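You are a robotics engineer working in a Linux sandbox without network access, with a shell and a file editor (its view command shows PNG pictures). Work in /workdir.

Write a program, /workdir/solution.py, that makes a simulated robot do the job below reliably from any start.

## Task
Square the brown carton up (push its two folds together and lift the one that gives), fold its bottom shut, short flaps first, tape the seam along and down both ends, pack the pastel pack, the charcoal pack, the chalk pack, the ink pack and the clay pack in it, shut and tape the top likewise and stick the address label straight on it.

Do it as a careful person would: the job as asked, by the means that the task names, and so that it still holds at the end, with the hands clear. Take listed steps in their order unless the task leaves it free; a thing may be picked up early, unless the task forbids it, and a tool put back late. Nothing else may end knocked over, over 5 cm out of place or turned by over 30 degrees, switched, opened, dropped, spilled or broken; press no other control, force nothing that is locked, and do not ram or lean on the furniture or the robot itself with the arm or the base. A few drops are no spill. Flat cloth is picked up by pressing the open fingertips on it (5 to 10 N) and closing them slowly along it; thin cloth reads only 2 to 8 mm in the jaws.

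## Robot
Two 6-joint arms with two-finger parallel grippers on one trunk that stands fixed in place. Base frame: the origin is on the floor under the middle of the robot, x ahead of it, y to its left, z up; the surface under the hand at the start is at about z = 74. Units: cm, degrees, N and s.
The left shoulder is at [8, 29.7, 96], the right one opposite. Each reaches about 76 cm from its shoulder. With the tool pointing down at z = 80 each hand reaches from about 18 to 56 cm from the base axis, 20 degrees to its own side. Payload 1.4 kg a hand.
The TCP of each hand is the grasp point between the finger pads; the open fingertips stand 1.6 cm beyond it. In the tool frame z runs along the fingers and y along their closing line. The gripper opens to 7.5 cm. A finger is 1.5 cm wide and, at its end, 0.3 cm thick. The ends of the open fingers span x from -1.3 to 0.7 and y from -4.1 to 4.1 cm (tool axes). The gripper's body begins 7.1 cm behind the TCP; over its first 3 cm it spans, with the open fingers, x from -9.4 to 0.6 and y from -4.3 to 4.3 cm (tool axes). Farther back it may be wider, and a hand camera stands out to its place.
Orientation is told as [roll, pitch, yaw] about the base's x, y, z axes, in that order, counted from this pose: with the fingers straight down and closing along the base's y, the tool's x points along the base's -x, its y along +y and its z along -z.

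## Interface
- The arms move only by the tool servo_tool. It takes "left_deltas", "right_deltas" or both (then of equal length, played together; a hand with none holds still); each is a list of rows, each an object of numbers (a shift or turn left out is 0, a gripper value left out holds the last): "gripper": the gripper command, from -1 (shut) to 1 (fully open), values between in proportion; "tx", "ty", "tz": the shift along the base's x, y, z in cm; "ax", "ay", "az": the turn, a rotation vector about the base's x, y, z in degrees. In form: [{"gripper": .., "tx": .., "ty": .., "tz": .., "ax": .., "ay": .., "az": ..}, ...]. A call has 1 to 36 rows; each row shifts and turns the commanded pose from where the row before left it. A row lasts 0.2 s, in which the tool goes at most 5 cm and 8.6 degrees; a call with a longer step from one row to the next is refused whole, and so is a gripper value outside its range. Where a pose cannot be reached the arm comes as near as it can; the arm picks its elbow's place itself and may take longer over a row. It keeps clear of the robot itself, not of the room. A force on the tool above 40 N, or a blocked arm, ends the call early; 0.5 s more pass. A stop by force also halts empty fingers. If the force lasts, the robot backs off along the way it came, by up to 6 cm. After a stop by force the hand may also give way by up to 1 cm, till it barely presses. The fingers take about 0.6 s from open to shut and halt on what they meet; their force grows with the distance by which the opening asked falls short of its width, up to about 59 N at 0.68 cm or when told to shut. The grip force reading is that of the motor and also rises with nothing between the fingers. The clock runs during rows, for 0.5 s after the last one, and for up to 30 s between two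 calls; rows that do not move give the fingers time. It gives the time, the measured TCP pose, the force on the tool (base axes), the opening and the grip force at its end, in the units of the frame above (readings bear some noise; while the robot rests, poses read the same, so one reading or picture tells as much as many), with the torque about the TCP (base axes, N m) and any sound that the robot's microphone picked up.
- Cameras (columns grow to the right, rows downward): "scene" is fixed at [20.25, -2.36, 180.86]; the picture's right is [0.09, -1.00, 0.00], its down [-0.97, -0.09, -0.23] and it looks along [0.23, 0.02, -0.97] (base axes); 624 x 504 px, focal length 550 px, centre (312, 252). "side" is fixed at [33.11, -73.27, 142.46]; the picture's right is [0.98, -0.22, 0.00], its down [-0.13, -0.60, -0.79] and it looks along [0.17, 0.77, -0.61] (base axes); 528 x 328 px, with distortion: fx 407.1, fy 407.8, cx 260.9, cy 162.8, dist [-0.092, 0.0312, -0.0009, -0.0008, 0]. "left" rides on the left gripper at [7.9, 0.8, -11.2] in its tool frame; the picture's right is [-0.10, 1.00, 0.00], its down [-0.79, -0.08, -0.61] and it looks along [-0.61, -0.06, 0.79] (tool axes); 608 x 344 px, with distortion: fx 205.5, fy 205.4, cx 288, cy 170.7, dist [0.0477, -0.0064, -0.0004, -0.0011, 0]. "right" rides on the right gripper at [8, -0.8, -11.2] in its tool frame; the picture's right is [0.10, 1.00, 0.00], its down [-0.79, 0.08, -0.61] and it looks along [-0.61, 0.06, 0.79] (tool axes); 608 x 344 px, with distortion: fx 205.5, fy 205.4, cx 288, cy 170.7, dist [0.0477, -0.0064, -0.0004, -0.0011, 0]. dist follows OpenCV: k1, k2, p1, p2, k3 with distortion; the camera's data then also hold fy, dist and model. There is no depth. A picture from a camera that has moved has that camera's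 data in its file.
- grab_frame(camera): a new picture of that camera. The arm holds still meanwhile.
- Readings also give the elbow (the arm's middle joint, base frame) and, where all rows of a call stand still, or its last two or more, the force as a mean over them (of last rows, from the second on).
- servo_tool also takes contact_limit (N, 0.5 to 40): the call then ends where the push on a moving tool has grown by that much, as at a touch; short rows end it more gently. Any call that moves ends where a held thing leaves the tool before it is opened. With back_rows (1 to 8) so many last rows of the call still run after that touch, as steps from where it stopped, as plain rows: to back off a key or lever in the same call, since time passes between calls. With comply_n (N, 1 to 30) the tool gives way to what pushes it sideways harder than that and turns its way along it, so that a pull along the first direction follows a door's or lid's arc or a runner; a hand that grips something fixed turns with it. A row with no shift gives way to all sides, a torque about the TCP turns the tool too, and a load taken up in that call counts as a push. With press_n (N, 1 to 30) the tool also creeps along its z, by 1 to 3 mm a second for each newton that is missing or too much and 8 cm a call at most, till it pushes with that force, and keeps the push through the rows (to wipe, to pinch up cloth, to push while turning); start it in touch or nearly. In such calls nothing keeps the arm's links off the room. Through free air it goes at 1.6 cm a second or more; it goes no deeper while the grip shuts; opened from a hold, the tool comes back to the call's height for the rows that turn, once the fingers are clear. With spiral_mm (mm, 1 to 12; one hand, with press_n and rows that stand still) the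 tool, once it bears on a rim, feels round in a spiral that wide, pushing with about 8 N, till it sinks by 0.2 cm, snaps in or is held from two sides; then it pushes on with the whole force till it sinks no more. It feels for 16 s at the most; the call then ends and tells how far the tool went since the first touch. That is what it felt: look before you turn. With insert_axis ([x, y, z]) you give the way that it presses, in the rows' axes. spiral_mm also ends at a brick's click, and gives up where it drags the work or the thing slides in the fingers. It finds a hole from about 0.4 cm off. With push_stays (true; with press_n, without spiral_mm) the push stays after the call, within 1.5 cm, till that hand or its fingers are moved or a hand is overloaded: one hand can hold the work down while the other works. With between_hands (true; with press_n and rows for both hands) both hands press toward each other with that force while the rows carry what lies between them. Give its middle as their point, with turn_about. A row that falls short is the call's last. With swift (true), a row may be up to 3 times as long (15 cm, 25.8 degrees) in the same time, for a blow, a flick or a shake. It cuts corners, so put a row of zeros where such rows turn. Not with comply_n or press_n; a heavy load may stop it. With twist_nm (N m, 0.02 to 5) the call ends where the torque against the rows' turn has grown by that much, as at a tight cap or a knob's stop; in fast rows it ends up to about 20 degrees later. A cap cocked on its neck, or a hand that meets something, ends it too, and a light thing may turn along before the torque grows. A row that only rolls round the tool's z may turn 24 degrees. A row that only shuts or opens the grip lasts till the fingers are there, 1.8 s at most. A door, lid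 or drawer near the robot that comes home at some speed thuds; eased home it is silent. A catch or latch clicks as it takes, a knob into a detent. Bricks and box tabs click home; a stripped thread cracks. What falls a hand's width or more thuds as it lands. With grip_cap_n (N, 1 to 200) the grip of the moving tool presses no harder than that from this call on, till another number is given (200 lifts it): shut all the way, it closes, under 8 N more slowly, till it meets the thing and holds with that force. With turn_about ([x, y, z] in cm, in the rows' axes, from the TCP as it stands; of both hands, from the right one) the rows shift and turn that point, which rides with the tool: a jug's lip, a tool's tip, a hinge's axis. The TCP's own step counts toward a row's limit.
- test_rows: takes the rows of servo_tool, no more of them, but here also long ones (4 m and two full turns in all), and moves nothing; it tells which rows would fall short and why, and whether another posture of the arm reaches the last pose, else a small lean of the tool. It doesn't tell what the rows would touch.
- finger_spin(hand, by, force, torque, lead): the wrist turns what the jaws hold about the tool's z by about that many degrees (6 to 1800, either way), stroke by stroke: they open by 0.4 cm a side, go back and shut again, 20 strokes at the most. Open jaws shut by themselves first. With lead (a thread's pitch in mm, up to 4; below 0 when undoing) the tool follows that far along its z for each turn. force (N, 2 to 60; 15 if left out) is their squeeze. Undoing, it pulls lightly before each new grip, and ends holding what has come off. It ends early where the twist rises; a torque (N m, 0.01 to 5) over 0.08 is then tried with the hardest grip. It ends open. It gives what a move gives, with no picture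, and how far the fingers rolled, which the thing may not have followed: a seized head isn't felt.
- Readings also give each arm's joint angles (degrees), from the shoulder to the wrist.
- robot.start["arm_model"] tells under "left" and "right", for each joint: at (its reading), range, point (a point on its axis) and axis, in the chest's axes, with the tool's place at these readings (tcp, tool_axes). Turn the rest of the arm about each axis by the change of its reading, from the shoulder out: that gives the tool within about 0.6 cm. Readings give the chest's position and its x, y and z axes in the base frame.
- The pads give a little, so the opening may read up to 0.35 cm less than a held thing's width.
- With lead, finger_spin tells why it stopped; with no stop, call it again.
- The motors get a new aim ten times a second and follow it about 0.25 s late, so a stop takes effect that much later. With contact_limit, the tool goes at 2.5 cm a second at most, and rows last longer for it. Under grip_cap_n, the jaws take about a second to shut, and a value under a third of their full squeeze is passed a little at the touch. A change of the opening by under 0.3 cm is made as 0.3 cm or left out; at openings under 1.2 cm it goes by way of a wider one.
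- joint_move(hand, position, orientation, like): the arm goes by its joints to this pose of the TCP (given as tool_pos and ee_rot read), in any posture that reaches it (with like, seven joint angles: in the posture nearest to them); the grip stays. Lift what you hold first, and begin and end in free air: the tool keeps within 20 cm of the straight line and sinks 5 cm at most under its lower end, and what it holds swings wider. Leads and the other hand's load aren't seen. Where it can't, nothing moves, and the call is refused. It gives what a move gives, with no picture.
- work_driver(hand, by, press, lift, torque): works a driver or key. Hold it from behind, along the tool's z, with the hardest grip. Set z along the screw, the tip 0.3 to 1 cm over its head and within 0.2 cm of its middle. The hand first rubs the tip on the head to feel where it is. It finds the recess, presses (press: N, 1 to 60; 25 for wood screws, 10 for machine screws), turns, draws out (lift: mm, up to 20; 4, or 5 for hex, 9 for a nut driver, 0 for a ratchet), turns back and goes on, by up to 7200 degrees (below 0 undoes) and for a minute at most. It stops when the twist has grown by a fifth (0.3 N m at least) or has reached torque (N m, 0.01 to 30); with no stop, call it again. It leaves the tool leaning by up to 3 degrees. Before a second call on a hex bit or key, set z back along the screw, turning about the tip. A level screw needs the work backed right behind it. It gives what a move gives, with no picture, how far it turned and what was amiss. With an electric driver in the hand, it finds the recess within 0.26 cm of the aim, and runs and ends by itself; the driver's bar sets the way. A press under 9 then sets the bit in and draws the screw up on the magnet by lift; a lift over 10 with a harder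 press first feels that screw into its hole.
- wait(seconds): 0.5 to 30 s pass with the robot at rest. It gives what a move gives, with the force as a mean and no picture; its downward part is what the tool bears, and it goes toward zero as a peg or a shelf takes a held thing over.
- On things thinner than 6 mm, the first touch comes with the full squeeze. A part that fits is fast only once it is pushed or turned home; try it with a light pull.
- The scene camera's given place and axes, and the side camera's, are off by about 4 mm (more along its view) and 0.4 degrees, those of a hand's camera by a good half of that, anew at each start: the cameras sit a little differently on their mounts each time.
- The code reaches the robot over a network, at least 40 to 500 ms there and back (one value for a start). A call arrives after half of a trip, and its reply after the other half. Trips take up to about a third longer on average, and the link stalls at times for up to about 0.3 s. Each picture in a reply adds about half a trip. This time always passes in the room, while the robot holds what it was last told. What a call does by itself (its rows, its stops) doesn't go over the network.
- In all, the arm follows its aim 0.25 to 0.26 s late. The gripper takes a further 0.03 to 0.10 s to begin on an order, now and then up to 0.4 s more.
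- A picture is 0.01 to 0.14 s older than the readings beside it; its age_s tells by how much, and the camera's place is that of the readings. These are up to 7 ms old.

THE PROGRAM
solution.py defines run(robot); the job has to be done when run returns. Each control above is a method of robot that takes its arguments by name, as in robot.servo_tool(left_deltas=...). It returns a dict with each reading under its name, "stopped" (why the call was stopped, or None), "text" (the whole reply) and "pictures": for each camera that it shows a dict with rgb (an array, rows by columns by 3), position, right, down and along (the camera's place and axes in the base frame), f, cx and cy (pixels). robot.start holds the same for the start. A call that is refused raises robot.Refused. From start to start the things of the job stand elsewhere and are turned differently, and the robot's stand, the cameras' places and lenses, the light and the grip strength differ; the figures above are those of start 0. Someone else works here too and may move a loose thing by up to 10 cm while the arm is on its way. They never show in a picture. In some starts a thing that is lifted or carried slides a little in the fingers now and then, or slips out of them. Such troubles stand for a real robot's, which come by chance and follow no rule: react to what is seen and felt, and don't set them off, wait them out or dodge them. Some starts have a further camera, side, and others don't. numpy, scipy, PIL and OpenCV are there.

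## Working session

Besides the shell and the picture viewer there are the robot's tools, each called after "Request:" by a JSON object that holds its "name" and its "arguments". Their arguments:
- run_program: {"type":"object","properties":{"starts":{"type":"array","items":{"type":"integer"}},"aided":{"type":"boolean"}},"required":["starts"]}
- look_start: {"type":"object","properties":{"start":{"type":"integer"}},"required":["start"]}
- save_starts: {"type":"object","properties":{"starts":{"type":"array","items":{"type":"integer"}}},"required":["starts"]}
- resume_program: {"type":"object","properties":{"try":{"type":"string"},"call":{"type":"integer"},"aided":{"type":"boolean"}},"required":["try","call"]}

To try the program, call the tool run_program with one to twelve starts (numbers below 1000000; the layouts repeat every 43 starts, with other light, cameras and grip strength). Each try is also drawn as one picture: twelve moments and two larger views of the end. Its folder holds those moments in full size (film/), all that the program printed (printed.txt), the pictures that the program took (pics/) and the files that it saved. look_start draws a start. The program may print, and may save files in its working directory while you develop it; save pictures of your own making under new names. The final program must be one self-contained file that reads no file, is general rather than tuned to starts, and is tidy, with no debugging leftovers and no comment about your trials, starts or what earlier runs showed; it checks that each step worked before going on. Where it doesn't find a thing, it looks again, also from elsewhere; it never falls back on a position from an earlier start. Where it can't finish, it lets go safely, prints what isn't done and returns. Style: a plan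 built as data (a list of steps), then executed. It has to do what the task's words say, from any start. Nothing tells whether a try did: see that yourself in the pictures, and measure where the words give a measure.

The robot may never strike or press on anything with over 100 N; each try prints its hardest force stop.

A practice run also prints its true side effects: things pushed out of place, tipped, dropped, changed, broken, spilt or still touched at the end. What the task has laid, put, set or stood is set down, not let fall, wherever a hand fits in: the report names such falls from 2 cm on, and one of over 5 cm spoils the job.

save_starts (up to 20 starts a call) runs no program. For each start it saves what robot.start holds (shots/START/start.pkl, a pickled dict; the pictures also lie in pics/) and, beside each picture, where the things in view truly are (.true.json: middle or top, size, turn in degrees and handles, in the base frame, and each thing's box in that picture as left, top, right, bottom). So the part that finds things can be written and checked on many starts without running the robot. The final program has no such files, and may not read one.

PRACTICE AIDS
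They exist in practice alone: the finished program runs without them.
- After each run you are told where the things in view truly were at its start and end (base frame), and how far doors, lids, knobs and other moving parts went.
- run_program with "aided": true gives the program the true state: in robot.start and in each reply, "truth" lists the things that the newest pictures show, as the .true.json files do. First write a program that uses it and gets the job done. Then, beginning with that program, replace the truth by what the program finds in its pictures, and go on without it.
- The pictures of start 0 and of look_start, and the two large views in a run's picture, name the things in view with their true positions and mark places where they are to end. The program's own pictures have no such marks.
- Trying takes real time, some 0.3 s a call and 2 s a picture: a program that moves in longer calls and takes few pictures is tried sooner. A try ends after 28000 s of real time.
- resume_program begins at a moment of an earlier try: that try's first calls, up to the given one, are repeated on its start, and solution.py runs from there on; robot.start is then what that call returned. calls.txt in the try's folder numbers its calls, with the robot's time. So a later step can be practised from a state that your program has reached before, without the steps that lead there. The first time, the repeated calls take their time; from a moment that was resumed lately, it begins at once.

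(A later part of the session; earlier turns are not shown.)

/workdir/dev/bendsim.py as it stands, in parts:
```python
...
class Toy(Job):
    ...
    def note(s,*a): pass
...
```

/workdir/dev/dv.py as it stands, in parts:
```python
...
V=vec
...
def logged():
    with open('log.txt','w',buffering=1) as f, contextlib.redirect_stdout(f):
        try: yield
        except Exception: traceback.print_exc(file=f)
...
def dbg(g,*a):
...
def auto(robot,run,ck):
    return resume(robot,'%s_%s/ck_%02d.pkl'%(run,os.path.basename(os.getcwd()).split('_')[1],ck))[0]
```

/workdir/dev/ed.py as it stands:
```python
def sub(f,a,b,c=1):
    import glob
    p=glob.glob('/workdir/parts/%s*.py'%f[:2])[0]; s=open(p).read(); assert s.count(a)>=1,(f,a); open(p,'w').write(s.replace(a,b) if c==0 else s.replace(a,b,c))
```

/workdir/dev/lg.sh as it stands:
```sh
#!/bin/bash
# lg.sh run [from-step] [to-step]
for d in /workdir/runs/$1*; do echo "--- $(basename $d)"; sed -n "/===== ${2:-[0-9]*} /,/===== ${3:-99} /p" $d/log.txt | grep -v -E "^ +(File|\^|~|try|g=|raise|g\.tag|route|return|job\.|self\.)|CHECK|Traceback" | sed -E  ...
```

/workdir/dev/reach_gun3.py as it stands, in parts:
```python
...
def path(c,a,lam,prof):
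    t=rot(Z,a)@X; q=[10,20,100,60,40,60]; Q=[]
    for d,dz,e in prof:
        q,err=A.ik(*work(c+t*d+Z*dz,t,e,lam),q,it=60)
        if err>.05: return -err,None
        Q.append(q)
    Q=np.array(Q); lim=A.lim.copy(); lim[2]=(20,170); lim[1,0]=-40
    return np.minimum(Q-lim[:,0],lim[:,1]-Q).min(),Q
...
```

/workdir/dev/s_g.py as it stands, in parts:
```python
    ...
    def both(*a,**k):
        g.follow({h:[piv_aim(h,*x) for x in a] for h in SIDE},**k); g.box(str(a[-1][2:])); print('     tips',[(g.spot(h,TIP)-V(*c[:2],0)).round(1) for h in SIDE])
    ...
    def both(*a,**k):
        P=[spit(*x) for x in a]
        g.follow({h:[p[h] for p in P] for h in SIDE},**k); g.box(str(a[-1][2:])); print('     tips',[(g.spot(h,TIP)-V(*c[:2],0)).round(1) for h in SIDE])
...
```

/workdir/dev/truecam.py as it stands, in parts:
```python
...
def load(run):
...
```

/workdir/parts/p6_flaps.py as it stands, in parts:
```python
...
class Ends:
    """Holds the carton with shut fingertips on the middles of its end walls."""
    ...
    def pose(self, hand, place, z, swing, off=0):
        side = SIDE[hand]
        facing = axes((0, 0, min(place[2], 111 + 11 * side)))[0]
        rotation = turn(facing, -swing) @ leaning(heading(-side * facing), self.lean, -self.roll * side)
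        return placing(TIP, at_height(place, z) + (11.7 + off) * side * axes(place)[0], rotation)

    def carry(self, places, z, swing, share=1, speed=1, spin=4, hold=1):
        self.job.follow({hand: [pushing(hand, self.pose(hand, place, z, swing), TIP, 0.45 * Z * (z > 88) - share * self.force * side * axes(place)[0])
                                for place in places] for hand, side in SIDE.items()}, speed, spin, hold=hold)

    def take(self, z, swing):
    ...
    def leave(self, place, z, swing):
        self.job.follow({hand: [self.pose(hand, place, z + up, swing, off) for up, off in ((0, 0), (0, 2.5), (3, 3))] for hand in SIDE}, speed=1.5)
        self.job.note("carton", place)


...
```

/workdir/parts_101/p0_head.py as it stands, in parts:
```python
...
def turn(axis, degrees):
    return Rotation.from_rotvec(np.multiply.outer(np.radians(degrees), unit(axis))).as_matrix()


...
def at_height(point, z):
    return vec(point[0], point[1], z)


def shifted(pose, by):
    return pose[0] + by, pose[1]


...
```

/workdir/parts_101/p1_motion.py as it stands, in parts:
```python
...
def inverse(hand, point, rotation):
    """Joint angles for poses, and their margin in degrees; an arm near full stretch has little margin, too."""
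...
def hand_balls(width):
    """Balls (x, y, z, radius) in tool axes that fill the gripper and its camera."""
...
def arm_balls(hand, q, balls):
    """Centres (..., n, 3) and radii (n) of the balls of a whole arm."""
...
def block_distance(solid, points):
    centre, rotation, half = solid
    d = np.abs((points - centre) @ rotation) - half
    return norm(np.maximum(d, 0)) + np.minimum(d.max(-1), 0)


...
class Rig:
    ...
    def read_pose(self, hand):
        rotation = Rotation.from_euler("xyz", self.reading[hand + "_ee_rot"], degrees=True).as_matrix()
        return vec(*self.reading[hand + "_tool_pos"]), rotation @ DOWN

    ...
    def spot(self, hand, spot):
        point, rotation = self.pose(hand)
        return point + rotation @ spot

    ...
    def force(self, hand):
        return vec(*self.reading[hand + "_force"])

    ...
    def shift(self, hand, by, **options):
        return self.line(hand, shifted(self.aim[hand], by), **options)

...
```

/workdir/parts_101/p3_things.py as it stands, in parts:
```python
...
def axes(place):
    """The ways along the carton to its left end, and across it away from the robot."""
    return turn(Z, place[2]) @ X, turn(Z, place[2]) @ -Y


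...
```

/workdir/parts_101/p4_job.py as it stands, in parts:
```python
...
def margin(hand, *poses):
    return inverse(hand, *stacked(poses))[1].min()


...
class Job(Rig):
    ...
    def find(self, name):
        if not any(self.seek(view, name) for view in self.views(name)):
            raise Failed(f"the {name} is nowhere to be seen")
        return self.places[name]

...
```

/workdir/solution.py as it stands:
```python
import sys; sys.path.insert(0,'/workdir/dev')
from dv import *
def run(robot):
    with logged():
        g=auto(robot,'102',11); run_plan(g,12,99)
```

```bash
cd /workdir; W=150 dev/lg.sh 103_start10 12 | sed -E 's/ F \[.*//' | head -90
```

```text
--- 103_start10
===== 12 tape the bottom
[208 t378] seek gun None 
[211 t388] seek gun [36.2 -41.7 47.3] err [-0.1 0.3 0.3]
[213 t392] seek gun [36.5 -41.9 48.4] err [0.2 0.1 1.4]
[219 t400] gun taken 2.2 | c [41.9 0.2 86.6] yaw 153 shear 87 bb52 rb96
[221 t403] lifted | handle [0.1 0.4 -0.1] centre-handle [9.4 1.7 0.2]
[222 t403] seek carton [41.7 0.4 152.1 87.5] err [-0.2 0.2 -0.9] shear 87 bb52 rb96
[224 t408] seek carton [41.6 0.5 152.6 88.7] err [-0.3 0.3 -0.4] shear 87 bb52 fb53 lb91 rb96
[229 t414] seam [0.9 0.4 -0.5] | c [41.9 0.2 86.6] yaw 153 shear 87 bb61 fb53 lb91 rb96
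[231 t415] seam [0.8 0.4 -0.9] | c [41.8 0. 86.6] yaw 153 shear 87 bb76 fb67 lb91 rb96
[233 t417] seam [0.8 0.4 -1.2] | c [41.8 0. 86.6] yaw 153 shear 87 bb90 fb86 lb91 rb96
[235 t419] seam [1. 0.2 -0.9] | c [41.8 0. 86.6] yaw 153 shear 87 bb90 fb86 lb91 rb96
[237 t421] seam [0.8 -0.2 -0.8] | c [41.8 -0.1 86.6] yaw 153 shear 87 bb90 fb90 lb92 rb96
[239 t423] seam [0.5 -0.4 -0.8] | c [42. 0. 86.6] yaw 154 shear 87 bb90 fb90 lb92 rb96
[240 t423] lid 100.0 2249 
[241 t423] seek carton [41.8 0.2 152.1 88.2] err [-0.2 0.1 -1.9] shear 87 bb90 fb90 lb92 rb96
[244 t433] roller [-17. -2.5 70. ] [-16. -5.7 -1.3] | true [-14.5 -5.9 -2.5 74.6]
[246 t437] roller [-12.6 -3. 70. 7. ] [-13.1 -4.9 -0.7] | true [-12.6 -5.2 -2.5 71.2]
[248 t440] roller [-13.1 -2.9 70. 5. 3. ] [-13.3 -4.7 -0.7] | true [-12.6 -5.1 -2.4 70.9]
 SOUND [249] heard: rip
[250 t441] roller [-13.1 -1.7 70. 5. 3. ] [-13.2 -2.1 1.4] | true [-12.4 -2.5 -0.2 70.4]
[252 t443] roller [-13.1 -0.5 70. 3.5 3. ] [-13.3 -1.6 1.2] | true [-12.5 -2. -0.2 70. ]
[254 t444] roller [-13.1 0.7 70. 3.5 3. ] [-13.4 -0.2 0.9] | true [-12.5 -0.6 -0.5 69.5]
[256 t446] roller [-13.1 1.9 70. 3.5 3. ] [-11.1 1.5 0.9] | true [-9.5 1.2 0. 72.9]
 SOUND [257] heard: rip
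[258 t449] roller [-10.9 1.2 68. 0. -5. ] [-10. 1.2 -0.3] | true [-8.8 1.2 -1.3 69.9]
[260 t451] roller [-8.7 1.2 66. 0.5 -5. ] [-8.7 1.3 -0.3] | true [-7.8 1.1 -1.6 66.7]
 SOUND [261] heard: rip
[262 t453] roller [-6.6 1.2 66. 0.5 -5. ] [-7.1 1.3 -0.4] | true [-6.4 1.2 -1.5 65.3]
 SOUND [263] heard: rip
[264 t455] roller [-4.5 1.2 66. 0.5 -5. ] [-5.1 1.3 -0.3] | true [-4.2 1.1 -1.1 65.5]
 SOUND [267] heard: rip
[268 t462] roller [-1. 1.2 62. 0.5 -5. ] [-1.2 1.4 0.2] | true [-0.4 1.1 -0.6 61.9]
 SOUND [269] heard: rip
[270 t465] roller [2.5 1.2 55. 0.5 -5. ] [2.7 1.4 0.2] | true [3.3 1.1 -0.3 55.2]
 SOUND [271] heard: rip
[272 t468] roller [6. 1.2 48. 0.5 -5. ] [6.5 1.4 -0.4] | true [7. 1.1 -0.9 48.3]
 SOUND [276] heard: rip
[277 t480] roller [7. 1.2 38. 0. -5. ] [6.8 1.3 -0.5] | true [7.4 1.1 -0.7 37.8]
[279 t481] roller [7.8 1.2 38. 0. -5. ] [7. 1.3 -0.5] | true [7.4 1.1 -0.8 36.6]
[281 t483] roller [8.6 1.2 38. 0. -5. ] [7.4 1.3 -0.5] | true [7.8 1.1 -0.6 35.3]
[283 t484] roller [9.4 1.2 38. 0. -5. ] [8.2 1.3 -0.3] | true [8.5 1.1 -0.5 34.9]
 SOUND [284] heard: rip
[285 t486] roller [10.2 1.2 38. 0. -5. ] [8.7 1.4 -0.2] | true [9.1 1.1 -0.2 34.7]
[287 t487] roller [11. 1.2 38. 0. -5. ] [9.6 1.4 -0. ] | true [10. 1.1 -0. 34.7]
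[289 t489] roller [11.8 1.2 38. 0. -5. ] [11.2 1.1 0.4] | true [13.6 -2.5 0.4 39.9]
[291 t491] roller [12.6 1.2 38. 0. -5. ] [13.9 -2.3 -0.2] | true [14.5 -2.9 0.3 40.3]
[293 t492] roller [12.8 0.6 38. ] [13.2 -1. 0.1] | true [13.5 -1.7 0.8 38.1]
[295 t494] roller [12.1 -0.8 38. -4. ] [11.9 -1. -0.2] | true [12.6 -1.9 0.5 36.6]
 SOUND [296] heard: rip
[297 t496] roller [12.1 -0.8 38. -9. ] [11.7 -1.1 -0.4] | true [12.7 -2. 0.5 37.4]
 SOUND [298] heard: rip
[299 t498] roller [12.1 -2.2 38. -10. ] [10.7 -1.7 -0.6] | true [11.7 -2.5 0.3 36. ]
[301 t500] roller [12.1 -3.9 38. -10. ] [10.7 -3.3 -0.4] | true [11.6 -4. 0.7 35.2]
 SOUND [302] heard: rip
[303 t502] roller [12.1 -5.5 38. -10. ] [10.8 -4.8 -0.1] | true [11.6 -5.5 0.9 35.4]
 SOUND [304] heard: snap
[305 t504] roller [12.1 -5.5 55. -7. ] [10.7 -5.4 0.9] | true [11.8 -6.4 1.5 50.8]
[307 t507] roller [13.7 -5. 57. ] [13. -6.9 -0.1] | true [13.8 -8. 0. 55.8]
[308 t507] cut | c [43. -0.4 86.6] yaw 156 shear 88 bb90 fb90 lb92 rb96
[310 t510] anchor off | c [42.9 -0.4 86.6] yaw 156 shear 88 bb90 fb90 lb92 rb96
[312 t514] aside | c [42.9 -0.4 86.6] yaw 156 shear 88 bb90 fb90 lb92 rb96
[314 t516] roller [8.2 8. 45. ] [9. 5.4 0.5] | true [10.9 4.6 1. 45.9]
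[315 t516] gun off | c [42.9 -0.4 86.6] yaw 156 shear 88 bb90 fb90 rb96
[321 t531] seek carton [42.7 -0.2 153.9 87.4] err [-0.2 0.1 -2.1] shear 87 fb90 rb96
===== 13 turn the carton back
[322 t531] seek carton [42.8 -0.2 154.2 87.8] err [-0.1 0.1 -1.8] shear 87 fb90 rb96
[325 t544] seek carton [42.8 -0.2 154.3 87.9] err [-0.1 0.2 -1.7] shear 87 bb90 fb90 lb92 rb96
[332 t556] seek carton [46.2 0.4 90.2 87.4] err [-0. 0.2 -0.8] shear 87 bb90 lb92 rb96
[335 t562] seek carton [46.1 0.4 90.7 88. ] err [-0.1 0.2 -0.3] shear 87 bb90 fb90 lb92 rb96
[342 t573] seek carton [46.1 0.4 90.8 88.3] err [-0. 0.1 -1.2] shear 87 bb90 lb92 rb96
[345 t580] seek carton [46.1 0.4 91. 87.7] err [-0.1 0.1 -1. ] shear 87 bb90 fb90 lb92 rb96
dv.Failed: the carton would not turn
```

```bash
cd /workdir; ls runs/103_start10 | head -40; sed -n '325,345p' runs/103_start10/calls.txt | cut -c1-220
```

```text
calls.txt
ck_12.pkl
film
film.png
log.txt
p001_s12_scene.pkl
p001_s12_scene.png
p002_s12_scene.pkl
p002_s12_scene.png
p003_s12_right.pkl
p003_s12_right.png
p004_s12_scene.pkl
p004_s12_scene.png
p005_s12_scene.pkl
p005_s12_scene.png
p006_s12_scene.pkl
p006_s12_scene.png
p007_s12_scene.pkl
p007_s12_scene.png
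p008_s12_scene.pkl
p008_s12_scene.png
p009_s13_scene.pkl
p009_s13_scene.png
p010_s13_scene.pkl
p010_s13_scene.png
p011_s13_scene.pkl
p011_s13_scene.png
p012_s13_scene.pkl
p012_s13_scene.png
p013_s13_scene.pkl
p013_s13_scene.png
p014_s13_scene.pkl
p014_s13_scene.png
pics
printed.txt
solution.py
325 544.6 s grab_frame
326 546.3 s servo_tool
327 547.5 s servo_tool
328 549.0 s servo_tool
329 550.8 s servo_tool
330 554.8 s servo_tool
331 556.9 s servo_tool
332 557.2 s grab_frame
333 560.4 s servo_tool
334 562.8 s servo_tool
335 563.2 s grab_frame
336 564.9 s servo_tool
337 566.1 s servo_tool
338 567.5 s servo_tool
339 569.0 s servo_tool
340 571.2 s servo_tool
341 573.3 s servo_tool
342 573.6 s grab_frame
343 577.9 s servo_tool
344 580.6 s servo_tool
345 580.9 s grab_frame
```

View /workdir/runs/103_start10/film.png

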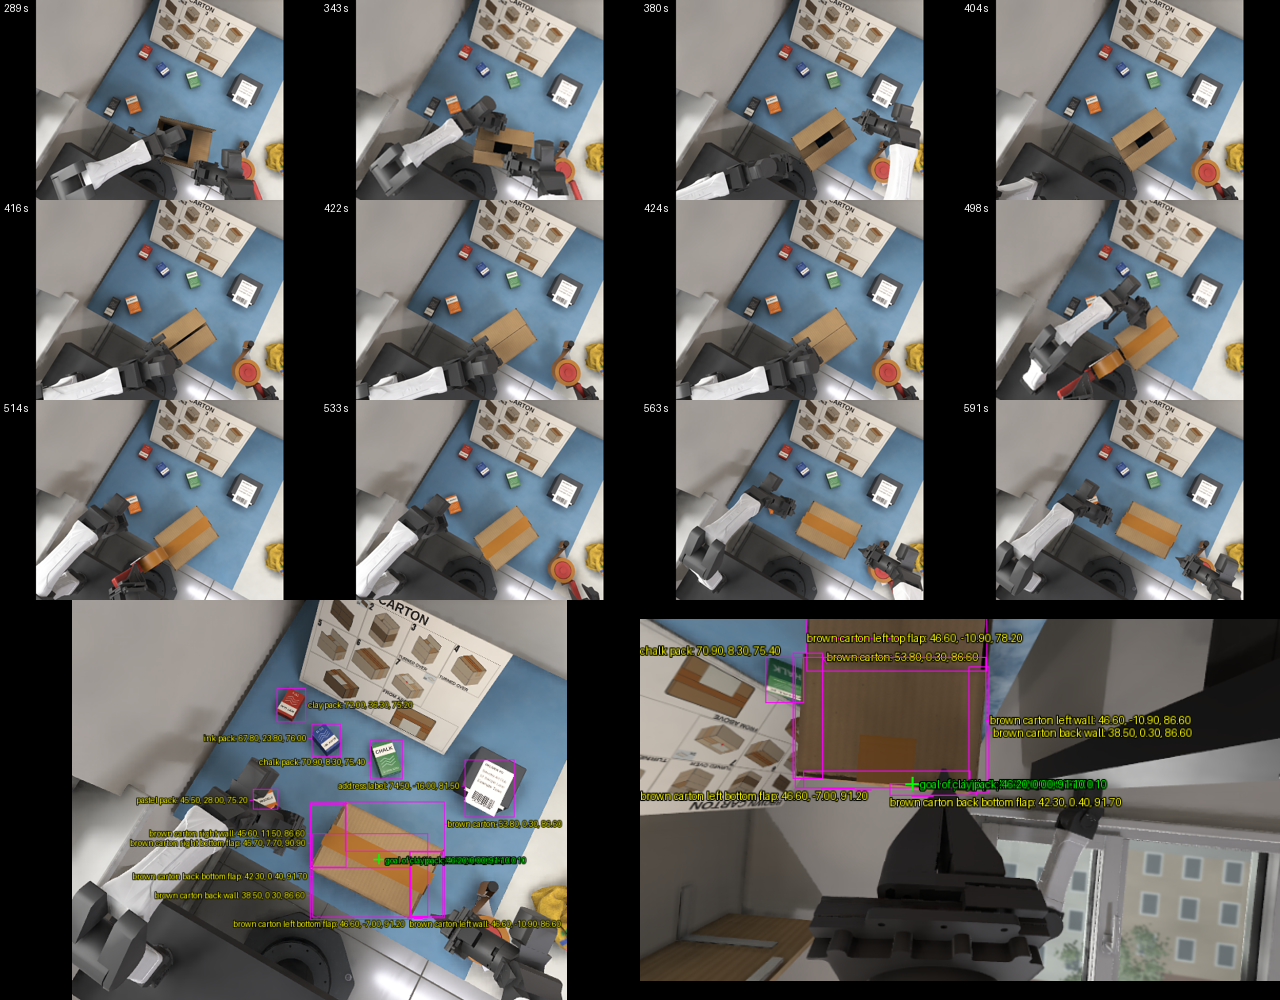

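```bash
cd /workdir/dev; python3 - <<'E'
from ed import sub
sub('p6','''                                for place in places] for hand, side in SIDE.items()}, speed, spin, hold=hold)
''','''                                for place in places] for hand, side in SIDE.items()}, speed, spin, hold=hold)
        dbg(self.job, "ends", *[(self.job.spot(hand, TIP) - at_height(places[-1], z)) @ turn(Z, places[-1][2]) for hand in SIDE], *[self.job.force(hand) for hand in SIDE], "truth")
''')
E
sed -i "s/auto(robot,'102',11); run_plan(g,12,99)/auto(robot,'103',12); run_plan(g,13,99)/" ../solution.py; grep CHECK ../runs/103_start10/log.txt
```

```text
CHECKPOINT 12 call 321 t 531.7
```

Request:
{"name": "resume_program", "arguments": {"try": "103_start10", "call": 321, "aided": true}}

```text
start 10: the program ran to its end; ended at 595 s after 39 calls; force stops 0; side effects: none; picture: runs/104_start10/film.png
truly, at the start (base frame, cm): pastel pack middle [45.5, 27.9, 75.2], turned -41.0 degrees; brown carton inside top [46.0, 10.5, 81.8], turned -90.0 degrees; charcoal pack middle [39.3, 36.5, 75.1], turned 92.0 degrees; chalk pack middle [70.9, 8.3, 75.4], turned -44.0 degrees; ink pack middle [67.8, 23.8, 76.0], turned 157.0 degrees; clay pack middle [72.0, 36.3, 75.2], turned 91.0 degrees; address label middle [74.5, -16.0, 81.5], turned -90.0 degrees; brown carton back bottom flap middle [41.6, -4.5, 75.1], turned to 0.0 degrees (shut 90.0, open 0.0); brown carton right bottom flap middle [42.0, -8.0, 74.4], turned to -0.0 degrees (shut 90.0, open 0.0); brown carton back wall middle [50.5, -4.5, 75.1], turned to 178.0 degrees (shut 90.0, open 0.0); brown carton right wall middle [50.5, -8.0, 74.4], turned to 2.0 degrees (shut 90.0, open 0.0); brown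 carton front bottom flap middle [41.6, 10.5, 74.2], turned to 0.0 degrees (shut 90.0, open 0.0); brown carton left bottom flap middle [42.0, 14.0, 74.8], turned to 0.0 degrees (shut 90.0, open 0.0); red tape gun middle [52.4, -24.6, 76.9], turned 2.0 degrees; brown carton right top flap middle [59.0, -8.0, 74.4], turned to -0.0 degrees (shut 90.0, open 0.0); brown carton back top flap middle [59.4, -4.5, 75.1], turned to 0.0 degrees (shut 90.0, open 0.0)
truly, at the end (base frame, cm): brown carton middle [53.4, 0.3, 86.6], turned 92.0 degrees; pastel pack middle [45.5, 28.0, 75.2], turned -41.0 degrees; brown carton inside top [45.7, 0.0, 91.1], turned 92.0 degrees; charcoal pack middle [39.3, 36.5, 75.1], turned 92.0 degrees; chalk pack middle [70.9, 8.3, 75.4], turned -44.0 degrees; ink pack middle [67.8, 23.8, 76.0], turned 157.0 degrees; clay pack middle [72.0, 36.3, 75.2], turned 91.0 degrees; address label middle [74.5, -16.0, 81.5], turned -90.0 degrees; brown carton right wall middle [45.3, 11.5, 86.6], turned to 87.6 degrees (shut 90.0, open 0.0); brown carton left wall middle [46.2, -10.9, 86.6], turned to 87.6 degrees (shut 90.0, open 0.0); brown carton right bottom flap middle [45.3, 7.7, 90.9], turned to 96.4 degrees (shut 90.0, open 0.0); brown carton left bottom flap middle [46.2, -7.0, 91.2], turned to 91.4 degrees (shut 90.0, open 0.0); brown carton right top flap middle [45.3, 11.4, 78.2], turned to 0.9 degrees (shut 90.0, open 0.0); brown carton left top flap middle [46.2, -10.9, 78.2], turned to 0.2 degrees (shut 90.0, open 0.0); brown carton back bottom flap middle [41.9, 0.5, 91.7], turned to 90.4 degrees (shut 90.0, open 0.0); brown carton back wall middle [38.0, 0.3, 86.6], turned to 92.4 degrees (shut 90.0, open 0.0)
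truly, parts that move: brown carton back bottom flap turns from 90 (shut) to 0 (open) degrees: 0 at the start, 0 to 90.5 on the way, 90.4 at the end; brown carton right bottom flap turns from 90 (shut) to 0 (open) degrees: -0 at the start, -0 to 96.5 on the way, 96.4 at the end; brown carton back wall turns from 90 (shut) to 0 (open) degrees: 178 at the start, 92.3 to 178 on the way, 92.4 at the end; brown carton right wall turns from 90 (shut) to 0 (open) degrees: 2 at the start, 2 to 87.7 on the way, 87.6 at the end; brown carton front bottom flap turns from 90 (shut) to 0 (open) degrees: 0 at the start, 0 to 90.4 on the way, 90.3 at the end; brown carton left bottom flap turns from 90 (shut) to 0 (open) degrees: 0 at the start, 0 to 91.9 on the way, 91.4 at the end; brown carton right top flap turns from 90 (shut) to 0 (open) degrees: -0 at the start, -0 to 0.9 on the way, 0.9 at the end; brown carton back top flap turns from 90 (shut) to 0 (open) degrees: 0 at the start, -1.2 to 0.2 on the way, 0.2 at the end
```

```bash
cd /workdir; W=170 dev/lg.sh 104_start10 13 | sed -E 's/ shear.*//' | head -60
```

```text
--- 104_start10
===== 13 turn the carton back
[322 t531] seek carton [42.6 -0.2 154.3 87.7] err [-0.2 0.1 -1.7]
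[325 t544] seek carton [42.7 -0.2 154.1 88. ] err [-0.1 0.1 -1.9]
[329 t549] ends [12.3 -0.3 -0.4] [-12.1 0.4 -0.7] [-2.7 1.4 -0.4] [4.6 -0.8 -0.5] | c [42.6 -0.1 86.6] yaw 156
[331 t551] ends [11.5 -0.3 0.4] [-11.4 0. -0.7] [-3.9 1.6 -0.6] [8.5 -0.9 1.1] | c [42.2 0.1 86.6] yaw 156
[333 t555] ends [11.6 -0. 0.1] [-11.3 0. 0.3] [-3.6 3.9 0. ] [3.3 -5.1 0.1] | c [45.8 0.2 86.6] yaw 92
[335 t558] seek carton [45.7 0.3 90.3 87.7] err [-0.1 0.1 -1.7]
[338 t564] seek carton [45.8 0.4 90.8 88.2] err [-0. 0.2 -1.2]
[342 t568] ends [12.1 -0.3 -0.1] [-12.1 -0. -0.3] [2.3 1. 0.4] [3.5 0.6 -0.4] | c [45.8 0.2 86.6] yaw 92
[344 t570] ends [11.4 -0.2 -0.1] [-11.5 -0. -0.2] [0.9 3.2 -0.2] [2.8 -4.4 -1.1] | c [45.8 0.4 86.6] yaw 92
[346 t573] ends [11.6 -0.3 -0.3] [-11.3 -0.2 0.1] [2.7 5. -0.1] [2.9 -4.4 0. ] | c [45.8 0.2 86.6] yaw 92
[348 t575] seek carton [45.7 0.4 90.8 87.7] err [-0.1 0.2 -1.2]
[351 t583] seek carton [45.8 0.4 90.7 88.2] err [0. 0.1 -1.3]
[355 t587] ends [11.9 0.2 0.2] [-12. -0.3 0.5] [-1.2 -0.1 0.5] [1.6 -0.6 1.3] | c [45.8 0.2 86.6] yaw 92
[357 t589] ends [11.4 0.3 0.2] [-11.5 -0.2 0.5] [-0.2 3.3 -0.3] [0.1 -3.9 0.5] | c [45.8 0.6 86.6] yaw 92
[359 t592] ends [11.6 -0.2 -0.1] [-11.3 -0.1 0.1] [3. 5.6 -0.2] [3. -3.9 -0.5] | c [45.7 0.3 86.6] yaw 92
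dv.Failed: the carton would not turn
```

```bash
cd /workdir; cat > solution.py <<'E'
import sys; sys.path.insert(0,'/workdir/dev')
from dv import *
def run(robot):
    with logged():
        g=auto(robot,'103',12); g.n=335
        for h in SIDE: g.reading=robot.start; g.aim[h]=g.pose(h); g.asked[h]=g.read_pose(h)
        for h in SIDE:
            g.shift(h,V(0,0,0.5),contact_limit=0.5,may_stop=True)
        g.note('carton',V(45.8,0.4,90.8,88))
        for lean,roll,force,dz in ((52,10,5,-8.5),(52,70,5,-2.5),(52,10,9,-2.5),(52,35,5,-2.5),(62,10,5,-2.5),(42,70,7,-8.5)):
            try:
                p=g.find('carton')[:3]; goal=V(p[0]+(3.5 if p[0]<43.5 else -3.5),0,90); e=Ends(g,lean,roll,force); z=g.crease+dz
                e.carry(np.linspace(e.take(z,10),goal,3)[1:],z,10,speed=1.2,hold=2); e.leave(goal,z,10)
                print('RESULT',lean,roll,force,dz,'asked',(goal-p).round(1),'got',(g.find('carton')[:3]-p).round(1))
            except Failed as x: print('RESULT',lean,roll,force,dz,x)
E
python3 - <<'E'
import re
s=open('/workdir/solution.py').read()
s=s.replace("""        for h in SIDE: g.reading=robot.start; g.aim[h]=g.pose(h); g.asked[h]=g.read_pose(h)
        for h in SIDE:
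            g.shift(h,V(0,0,0.5),contact_limit=0.5,may_stop=True)
        g.note('carton',V(45.8,0.4,90.8,88))
""","").replace("; g.n=335","").replace("        for lean,roll","""        e=Ends(g,52,10,5); z=g.crease-2.5; goal=V(42,0,90); g.find('carton'); e.carry(np.linspace(e.take(z,10),goal,6)[1:],z,10,speed=1.2,hold=2); e.leave(goal,z,10)
        for lean,roll""")
open('/workdir/solution.py','w').write(s)
E
```

```text
(no output)
```

Request:
{"name": "resume_program", "arguments": {"try": "103_start10", "call": 321, "aided": true}}

```text
start 10: the program ran to its end; ended at 671 s after 97 calls; force stops 0; side effects: none; picture: runs/105_start10/film.png
truly, at the start (base frame, cm): pastel pack middle [45.5, 27.9, 75.2], turned -41.0 degrees; brown carton inside top [46.0, 10.5, 81.8], turned -90.0 degrees; charcoal pack middle [39.3, 36.5, 75.1], turned 92.0 degrees; chalk pack middle [70.9, 8.3, 75.4], turned -44.0 degrees; ink pack middle [67.8, 23.8, 76.0], turned 157.0 degrees; clay pack middle [72.0, 36.3, 75.2], turned 91.0 degrees; address label middle [74.5, -16.0, 81.5], turned -90.0 degrees; brown carton back bottom flap middle [41.6, -4.5, 75.1], turned to 0.0 degrees (shut 90.0, open 0.0); brown carton right bottom flap middle [42.0, -8.0, 74.4], turned to -0.0 degrees (shut 90.0, open 0.0); brown carton back wall middle [50.5, -4.5, 75.1], turned to 178.0 degrees (shut 90.0, open 0.0); brown carton right wall middle [50.5, -8.0, 74.4], turned to 2.0 degrees (shut 90.0, open 0.0); brown carton front bottom flap middle [41.6, 10.5, 74.2], turned to 0.0 degrees (shut 90.0, open 0.0); brown carton left bottom flap middle [42.0, 14.0, 74.8], turned to 0.0 degrees (shut 90.0, open 0.0); red tape gun middle [52.4, -24.6, 76.9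], turned 2.0 degrees; brown carton right top flap middle [59.0, -8.0, 74.4], turned to -0.0 degrees (shut 90.0, open 0.0); brown carton back top flap middle [59.4, -4.5, 75.1], turned to 0.0 degrees (shut 90.0, open 0.0)
truly, at the end (base frame, cm): brown carton middle [50.3, -0.1, 86.6], turned 90.0 degrees; pastel pack middle [45.5, 28.0, 75.2], turned -41.0 degrees; brown carton inside top [42.6, -0.1, 91.1], turned 90.0 degrees; charcoal pack middle [39.3, 36.5, 75.1], turned 92.0 degrees; chalk pack middle [70.9, 8.3, 75.4], turned -44.0 degrees; ink pack middle [67.8, 23.8, 76.0], turned 157.0 degrees; clay pack middle [72.0, 36.3, 75.2], turned 91.0 degrees; address label middle [74.5, -16.0, 81.5], turned -90.0 degrees; brown carton left wall middle [42.6, -11.0, 86.6], turned to 87.6 degrees (shut 90.0, open 0.0); brown carton right wall middle [42.5, 11.4, 86.6], turned to 87.6 degrees (shut 90.0, open 0.0); brown carton left top flap middle [42.6, -11.0, 78.2], turned to 0.2 degrees (shut 90.0, open 0.0); brown carton right top flap middle [42.6, 11.3, 78.2], turned to 0.9 degrees (shut 90.0, open 0.0); brown carton right bottom flap middle [42.4, 7.6, 90.9], turned to 96.4 degrees (shut 90.0, open 0.0); brown carton left bottom flap middle [42.8, -7.2, 91.2], turned to 91.3 degrees (shut 90.0, open 0.0); brown carton back wall middle [34.9, 0.4, 86.6], turned to 92.4 degrees (shut 90.0, open 0.0); brown carton back bottom flap middle [38.7, 0.5, 91.7], turned to 90.3 degrees (shut 90.0, open 0.0)
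truly, parts that move: brown carton back bottom flap turns from 90 (shut) to 0 (open) degrees: 0 at the start, 0 to 90.4 on the way, 90.3 at the end; brown carton right bottom flap turns from 90 (shut) to 0 (open) degrees: -0 at the start, -0 to 96.5 on the way, 96.4 at the end; brown carton back wall turns from 90 (shut) to 0 (open) degrees: 178 at the start, 92.4 to 178 on the way, 92.4 at the end; brown carton right wall turns from 90 (shut) to 0 (open) degrees: 2 at the start, 2 to 87.6 on the way, 87.6 at the end; brown carton front bottom flap turns from 90 (shut) to 0 (open) degrees: 0 at the start, 0 to 90.4 on the way, 90.3 at the end; brown carton left bottom flap turns from 90 (shut) to 0 (open) degrees: 0 at the start, 0 to 91.9 on the way, 91.3 at the end; brown carton right top flap turns from 90 (shut) to 0 (open) degrees: -0 at the start, -0 to 0.9 on the way, 0.9 at the end; brown carton back top flap turns from 90 (shut) to 0 (open) degrees: 0 at the start, 0 to 0.2 on the way, 0.2 at the end
```

```bash
cd /workdir; grep -E "RESULT|Error|!!" runs/105_start10/log.txt | cut -c1-200; grep " ends " runs/105_start10/log.txt | awk 'NR%3==0' | sed -E 's/ +/ /g; s/ shear.*//'
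```

```text
RESULT 52 10 5 -8.5 asked [-3.5 -0.4 -0.3] got [-0.1 -0.   0.4]
RESULT 52 70 5 -2.5 asked [-3.5 -0.3 -1.1] got [-0.1  0.1 -0. ]
RESULT 52 10 9 -2.5 asked [-3.5 -0.5 -1. ] got [-0.  0.  0.]
RESULT 52 35 5 -2.5 asked [-3.5 -0.5 -1.1] got [-0.1 -0.   0.2]
RESULT 62 10 5 -2.5 asked [-3.5 -0.5 -1.3] got [-0.1  0.   0. ]
RESULT 42 70 7 -8.5 asked [-3.5 -0.6 -1.5] got [-2.7 -0.3 -2.3]
[333 t555] ends [11.6 -0. 0.1] [-11.3 -0.1 0.2] [-2.9 3.3 -0.4] [ 3.1 -5.4 0. ] | c [45.3 0.2 86.6] yaw 92
[346 t572] ends [11.5 -0.1 -0.5] [-11.4 0.2 -0.2] [ 3. 4.4 -0.4] [ 3.2 -4. -1.8] | c [45.3 0.2 86.6] yaw 92
[360 t591] ends [11.5 -0.1 -0.3] [-11.2 0.1 -0.1] [ 3. 3. -0.3] [ 2.7 -3.5 0.1] | c [45.3 0.4 86.6] yaw 92
[374 t611] ends [11.5 -0.3 0. ] [-11.2 -0. 0.3] [ 3.3 8.1 -0.8] [ 2.9 -8.1 1.1] | c [45.3 0.3 86.6] yaw 92
[388 t630] ends [11.6 -0.2 -0.2] [-11.3 -0. -0. ] [2.9 4.8 0.3] [ 3.6 -4.7 0.9] | c [45.2 0.3 86.6] yaw 92
[402 t648] ends [11.6 -0.2 -0.3] [-11.2 0.1 -0.1] [ 2.3 4.1 -0.8] [ 2.6 -4.6 -0.5] | c [45.2 0.4 86.6] yaw 93
[416 t668] ends [11.3 -0.4 -0.2] [-11.2 0.1 -0.1] [3.4 4.2 0.5] [ 3. -5.2 -0.4] | c [42.6 0.2 86.6] yaw 90
```

```bash
cd /workdir/dev; python3 - <<'E'
from dv import *
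g=pickle.load(open('/workdir/runs/103_start10/ck_12.pkl','rb'))[0]
for crease in (91.3,84.3):
  g.crease=crease
  for x in (40,43):
    print('crease',crease,'x',x)
    for lean in (35,42,50,58):
        row=[]
        for roll in (10,45,70,90):
            e=Ends(g,lean,roll,5); m={}
            for h in SIDE:
                ms=[];gs=[]
                for yaw in (80,100,120,140,155):
                    p=V(x,0,yaw); g.note('carton',p); P=[e.pose(h,p,crease-2.5,10,o) for o in (0,2.5)]
                    ms.append(margin(h,*P)); b=hand_balls(0)[[i for i in range(len(hand_balls(0))) if i>3]]; c,r=arm_balls(h,inverse(h,*P[0])[0],b); gs.append(min((block_distance(g.solids[k],c)-r).min() for k in ('carton','table','mount')))
                m[h]=(min(ms),min(gs))
            row.append('r%d L%3d/%4.1f R%3d/%4.1f'%(roll,*m['left'],*m['right']))
        print(' lean',lean,' | '.join(row))
E
```

```text
crease 91.3 x 40
 lean 35 r10 L 35/-0.4 R  8/-0.4 | r45 L 29/-0.6 R  3/-0.3 | r70 L 27/-0.7 R  0/ 0.2 | r90 L 27/-0.3 R  0/ 0.8
 lean 42 r10 L 28/-0.2 R  9/-0.4 | r45 L 28/-0.5 R  3/ 0.1 | r70 L 26/-0.4 R  1/ 0.6 | r90 L 22/-0.1 R  1/ 0.9
 lean 50 r10 L 20/ 0.1 R 10/-0.3 | r45 L 20/-0.1 R  4/ 0.4 | r70 L 18/-0.1 R  2/ 0.8 | r90 L 15/ 0.1 R  1/ 1.1
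 lean 58 r10 L 12/ 0.5 R 10/-0.2 | r45 L 12/-0.5 R  4/ 0.6 | r70 L 10/ 0.1 R  2/ 1.0 | r90 L  8/ 0.3 R  1/ 1.3
crease 91.3 x 43
 lean 35 r10 L 28/-0.4 R  1/-0.4 | r45 L 22/-0.6 R -3/-0.3 | r70 L 20/-0.7 R -6/ 0.2 | r90 L 20/-0.3 R -6/ 0.3
 lean 42 r10 L 28/-0.2 R  2/-0.4 | r45 L 22/-0.5 R -3/ 0.1 | r70 L 20/-0.4 R -5/ 0.5 | r90 L 19/-0.1 R -6/ 0.6
 lean 50 r10 L 25/ 0.1 R  3/-0.3 | r45 L 22/-0.1 R -2/ 0.4 | r70 L 19/-0.1 R -5/ 0.8 | r90 L 18/ 0.1 R -5/ 0.9
 lean 58 r10 L 17/ 0.5 R  3/-0.2 | r45 L 17/ 0.1 R -2/ 0.6 | r70 L 15/ 0.1 R -5/ 1.0 | r90 L 13/ 0.3 R -6/ 1.1
crease 84.3 x 40
 lean 35 r10 L 26/-0.4 R 13/-0.4 | r45 L 25/-0.6 R  7/-0.3 | r70 L 23/-0.8 R  5/ 0.2 | r90 L 20/-0.3 R  4/ 0.8
 lean 42 r10 L 18/-0.2 R 14/-0.4 | r45 L 18/-0.8 R  8/ 0.1 | r70 L 16/-1.5 R  5/ 0.6 | r90 L 14/-0.3 R  4/ 0.9
 lean 50 r10 L 11/ 0.1 R 14/-0.3 | r45 L 11/-0.9 R  8/ 0.4 | r70 L  9/-1.8 R  5/ 0.8 | r90 L  7/-1.6 R  4/ 1.1
 lean 58 r10 L  4/ 0.5 R 14/-0.2 | r45 L  5/-0.8 R  8/ 0.6 | r70 L  4/-2.0 R  4/ 1.0 | r90 L  2/-2.0 R  3/ 1.3
crease 84.3 x 43
 lean 35 r10 L 31/-0.4 R  6/-0.4 | r45 L 28/-0.6 R  0/-0.3 | r70 L 26/-0.7 R -1/ 0.2 | r90 L 25/-0.3 R -2/ 0.8
 lean 42 r10 L 24/-0.2 R  7/-0.4 | r45 L 24/-0.5 R  1/ 0.1 | r70 L 22/-0.4 R -1/ 0.6 | r90 L 19/-0.1 R -2/ 0.9
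 lean 50 r10 L 16/ 0.1 R  7/-0.3 | r45 L 17/-0.1 R  1/ 0.4 | r70 L 15/-0.1 R -1/ 0.8 | r90 L 13/ 0.1 R -3/ 1.1
 lean 58 r10 L 10/ 0.5 R  6/-0.2 | r45 L 10/ 0.1 R  0/ 0.6 | r70 L  9/ 0.1 R -2/ 1.0 | r90 L  8/ 0.3 R -4/ 1.3
```

```bash
cd /workdir; cat > solution.py <<'E'
import sys; sys.path.insert(0,'/workdir/dev')
from dv import *
class E2(Ends):
    def pose(s,hand,place,z,swing,off=0):
        s.lean,s.roll=s.both[hand]; return shifted(Ends.pose(s,hand,place,z,swing,off),s.b*axes(place)[1])
def run(robot):
    with logged():
        g=auto(robot,'103',12)
        e=Ends(g,52,10,5); z=g.crease-2.5; goal=V(42,0,90); g.find('carton'); e.carry(np.linspace(e.take(z,10),goal,6)[1:],z,10,speed=1.2,hold=2); e.leave(goal,z,10)
        for L,R,force,dz,b in (((42,70),(42,70),7,-2.5,0),((42,70),(42,70),7,-2.5,-4),((42,70),(52,10),6,-2.5,-4),((42,70),(52,10),6,-2.5,0),((52,70),(52,70),5,-8.5,0),((42,45),(42,45),6,-8.5,0),((36,90),(52,10),6,-2.5,-4)):
            try:
                p=g.find('carton')[:3]; goal=V(p[0]+(3.5 if p[0]<43.5 else -3.5),0,90); e=E2(g,0,0,force); e.both=dict(left=L,right=R); e.b=b; z=g.crease+dz
                e.carry(np.linspace(e.take(z,10),goal,3)[1:],z,10,speed=1.2,hold=2); e.leave(goal,z,10)
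                print('RESULT',L,R,force,dz,b,'asked',(goal-p).round(1),'got',(g.find('carton')[:3]-p).round(1))
            except Failed as x: print('RESULT',L,R,force,dz,x)
E
```

```text
(no output)
```

Request:
{"name": "resume_program", "arguments": {"try": "103_start10", "call": 321, "aided": true}}

```text
start 10: the program ran to its end; ended at 689 s after 111 calls; force stops 0; side effects: none; picture: runs/106_start10/film.png
truly, at the start (base frame, cm): pastel pack middle [45.5, 27.9, 75.2], turned -41.0 degrees; brown carton inside top [46.0, 10.5, 81.8], turned -90.0 degrees; charcoal pack middle [39.3, 36.5, 75.1], turned 92.0 degrees; chalk pack middle [70.9, 8.3, 75.4], turned -44.0 degrees; ink pack middle [67.8, 23.8, 76.0], turned 157.0 degrees; clay pack middle [72.0, 36.3, 75.2], turned 91.0 degrees; address label middle [74.5, -16.0, 81.5], turned -90.0 degrees; brown carton back bottom flap middle [41.6, -4.5, 75.1], turned to 0.0 degrees (shut 90.0, open 0.0); brown carton right bottom flap middle [42.0, -8.0, 74.4], turned to -0.0 degrees (shut 90.0, open 0.0); brown carton back wall middle [50.5, -4.5, 75.1], turned to 178.0 degrees (shut 90.0, open 0.0); brown carton right wall middle [50.5, -8.0, 74.4], turned to 2.0 degrees (shut 90.0, open 0.0); brown carton front bottom flap middle [41.6, 10.5, 74.2], turned to 0.0 degrees (shut 90.0, open 0.0); brown carton left bottom flap middle [42.0, 14.0, 74.8], turned to 0.0 degrees (shut 90.0, open 0.0); red tape gun middle [52.4, -24.6, 76.9], turned 2.0 degrees; brown carton right top flap middle [59.0, -8.0, 74.4], turned to -0.0 degrees (shut 90.0, open 0.0); brown carton back top flap middle [59.4, -4.5, 75.1], turned to 0.0 degrees (shut 90.0, open 0.0)
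truly, at the end (base frame, cm): brown carton middle [48.6, 0.6, 86.6], turned 93.0 degrees; pastel pack middle [45.5, 28.0, 75.2], turned -41.0 degrees; brown carton inside top [41.0, 0.2, 91.1], turned 93.0 degrees; charcoal pack middle [39.3, 36.5, 75.1], turned 92.0 degrees; chalk pack middle [70.9, 8.3, 75.4], turned -44.0 degrees; ink pack middle [67.8, 23.8, 76.0], turned 157.0 degrees; clay pack middle [72.0, 36.3, 75.2], turned 91.0 degrees; address label middle [74.5, -16.0, 81.5], turned -90.0 degrees; brown carton right wall middle [40.3, 11.7, 86.6], turned to 87.6 degrees (shut 90.0, open 0.0); brown carton left wall middle [41.6, -10.7, 86.6], turned to 87.6 degrees (shut 90.0, open 0.0); brown carton right bottom flap middle [40.4, 7.9, 90.9], turned to 96.4 degrees (shut 90.0, open 0.0); brown carton left bottom flap middle [41.5, -6.9, 91.2], turned to 91.2 degrees (shut 90.0, open 0.0); brown carton back bottom flap middle [37.1, 0.6, 91.7], turned to 90.3 degrees (shut 90.0, open 0.0); brown carton right top flap middle [40.3, 11.6, 78.2], turned to 0.9 degrees (shut 90.0, open 0.0); brown carton left top flap middle [41.6, -10.7, 78.2], turned to 0.2 degrees (shut 90.0, open 0.0); brown carton back wall middle [33.3, 0.3, 86.6], turned to 92.4 degrees (shut 90.0, open 0.0)
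truly, parts that move: brown carton back bottom flap turns from 90 (shut) to 0 (open) degrees: 0 at the start, 0 to 90.4 on the way, 90.3 at the end; brown carton right bottom flap turns from 90 (shut) to 0 (open) degrees: -0 at the start, -0 to 96.5 on the way, 96.4 at the end; brown carton back wall turns from 90 (shut) to 0 (open) degrees: 178 at the start, 92.4 to 178 on the way, 92.4 at the end; brown carton right wall turns from 90 (shut) to 0 (open) degrees: 2 at the start, 2 to 87.6 on the way, 87.6 at the end; brown carton front bottom flap turns from 90 (shut) to 0 (open) degrees: 0 at the start, 0 to 90.4 on the way, 90.3 at the end; brown carton left bottom flap turns from 90 (shut) to 0 (open) degrees: 0 at the start, 0 to 91.9 on the way, 91.2 at the end; brown carton right top flap turns from 90 (shut) to 0 (open) degrees: -0 at the start, -0 to 0.9 on the way, 0.9 at the end; brown carton back top flap turns from 90 (shut) to 0 (open) degrees: 0 at the start, 0 to 0.9 on the way, 0.9 at the end
```

```bash
cd /workdir; grep -E "RESULT|Error|!!" runs/106_start10/log.txt | cut -c1-200; grep " ends " runs/106_start10/log.txt | awk 'NR%3==0' | sed -E 's/ +/ /g; s/ shear.*//'
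```

```text
RESULT (42, 70) (42, 70) 7 -2.5 0 asked [-3.5 -0.4 -0.5] got [-2.4 -0.  -0.2]
RESULT (42, 70) (42, 70) 7 -2.5 -4 asked [ 3.5 -0.4 -0.3] got [ 3.5 -0.2 -0.8]
RESULT (42, 70) (52, 10) 6 -2.5 -4 asked [-3.5 -0.2  0.6] got [-2.8  0.3  2.6]
RESULT (42, 70) (52, 10) 6 -2.5 0 asked [ 3.5 -0.5 -2. ] got [ 3.3  0.  -5. ]
RESULT (52, 70) (52, 70) 5 -8.5 0 asked [-3.5 -0.5  3.3] got [-0.2 -0.1  3.7]
RESULT (42, 45) (42, 45) 6 -8.5 0 asked [-3.5 -0.4 -0.4] got [-2.8 -0.  -0.3]
RESULT (36, 90) (52, 10) 6 -2.5 -4 asked [-3.5 -0.3 -0.2] got [-2.8  0.3  2. ]
[333 t555] ends [11.6 -0. 0.1] [-11.3 -0.1 0.3] [-3.4 4.2 -0.9] [ 1.5 -5.4 0.9] | c [45.1 0.2 86.6] yaw 92
[346 t574] ends [11.4 -0.6 0. ] [-11.1 -0.6 0.6] [3.7 5.4 0.2] [ 4.1 -5.5 0.9] | c [42.7 0.3 86.6] yaw 92
[360 t592] ends [11.3 4.4 0.5] [-11.3 4.3 0.5] [-3.8 5.5 -0.8] [-4.1 -6.3 -0.3] | c [46.2 0. 86.8] yaw 90
[374 t611] ends [11.4 3.9 -0. ] [-11.3 3.7 0.4] [2.9 3.9 0.1] [ 2.8 -4.1 -0.5] | c [43.4 0.4 86.8] yaw 93
[388 t630] ends [11.5 -0. 0.7] [-11.2 0.5 0.6] [-4. 5.8 -1.5] [-3.5 -5.6 -1. ] | c [46.6 0.4 86.6] yaw 88
[402 t649] ends [11.4 0.2 -0.4] [-11.1 -0.4 -0.4] [ 2.5 4.1 -1.3] [ 2.7 -3.5 -1.3] | c [46.4 0.2 86.6] yaw 92
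[416 t667] ends [11.5 0.5 -0.6] [-11.4 -0.3 -0.1] [ 3.1 5.3 -1. ] [ 4. -5. -0.3] | c [43.7 0.2 86.6] yaw 92
[430 t686] ends [11.4 3.9 0. ] [-11.2 3.6 0.4] [ 2.5 5.2 -0.8] [ 2.1 -5.6 1.3] | c [41. 0.5 86.6] yaw 93
```

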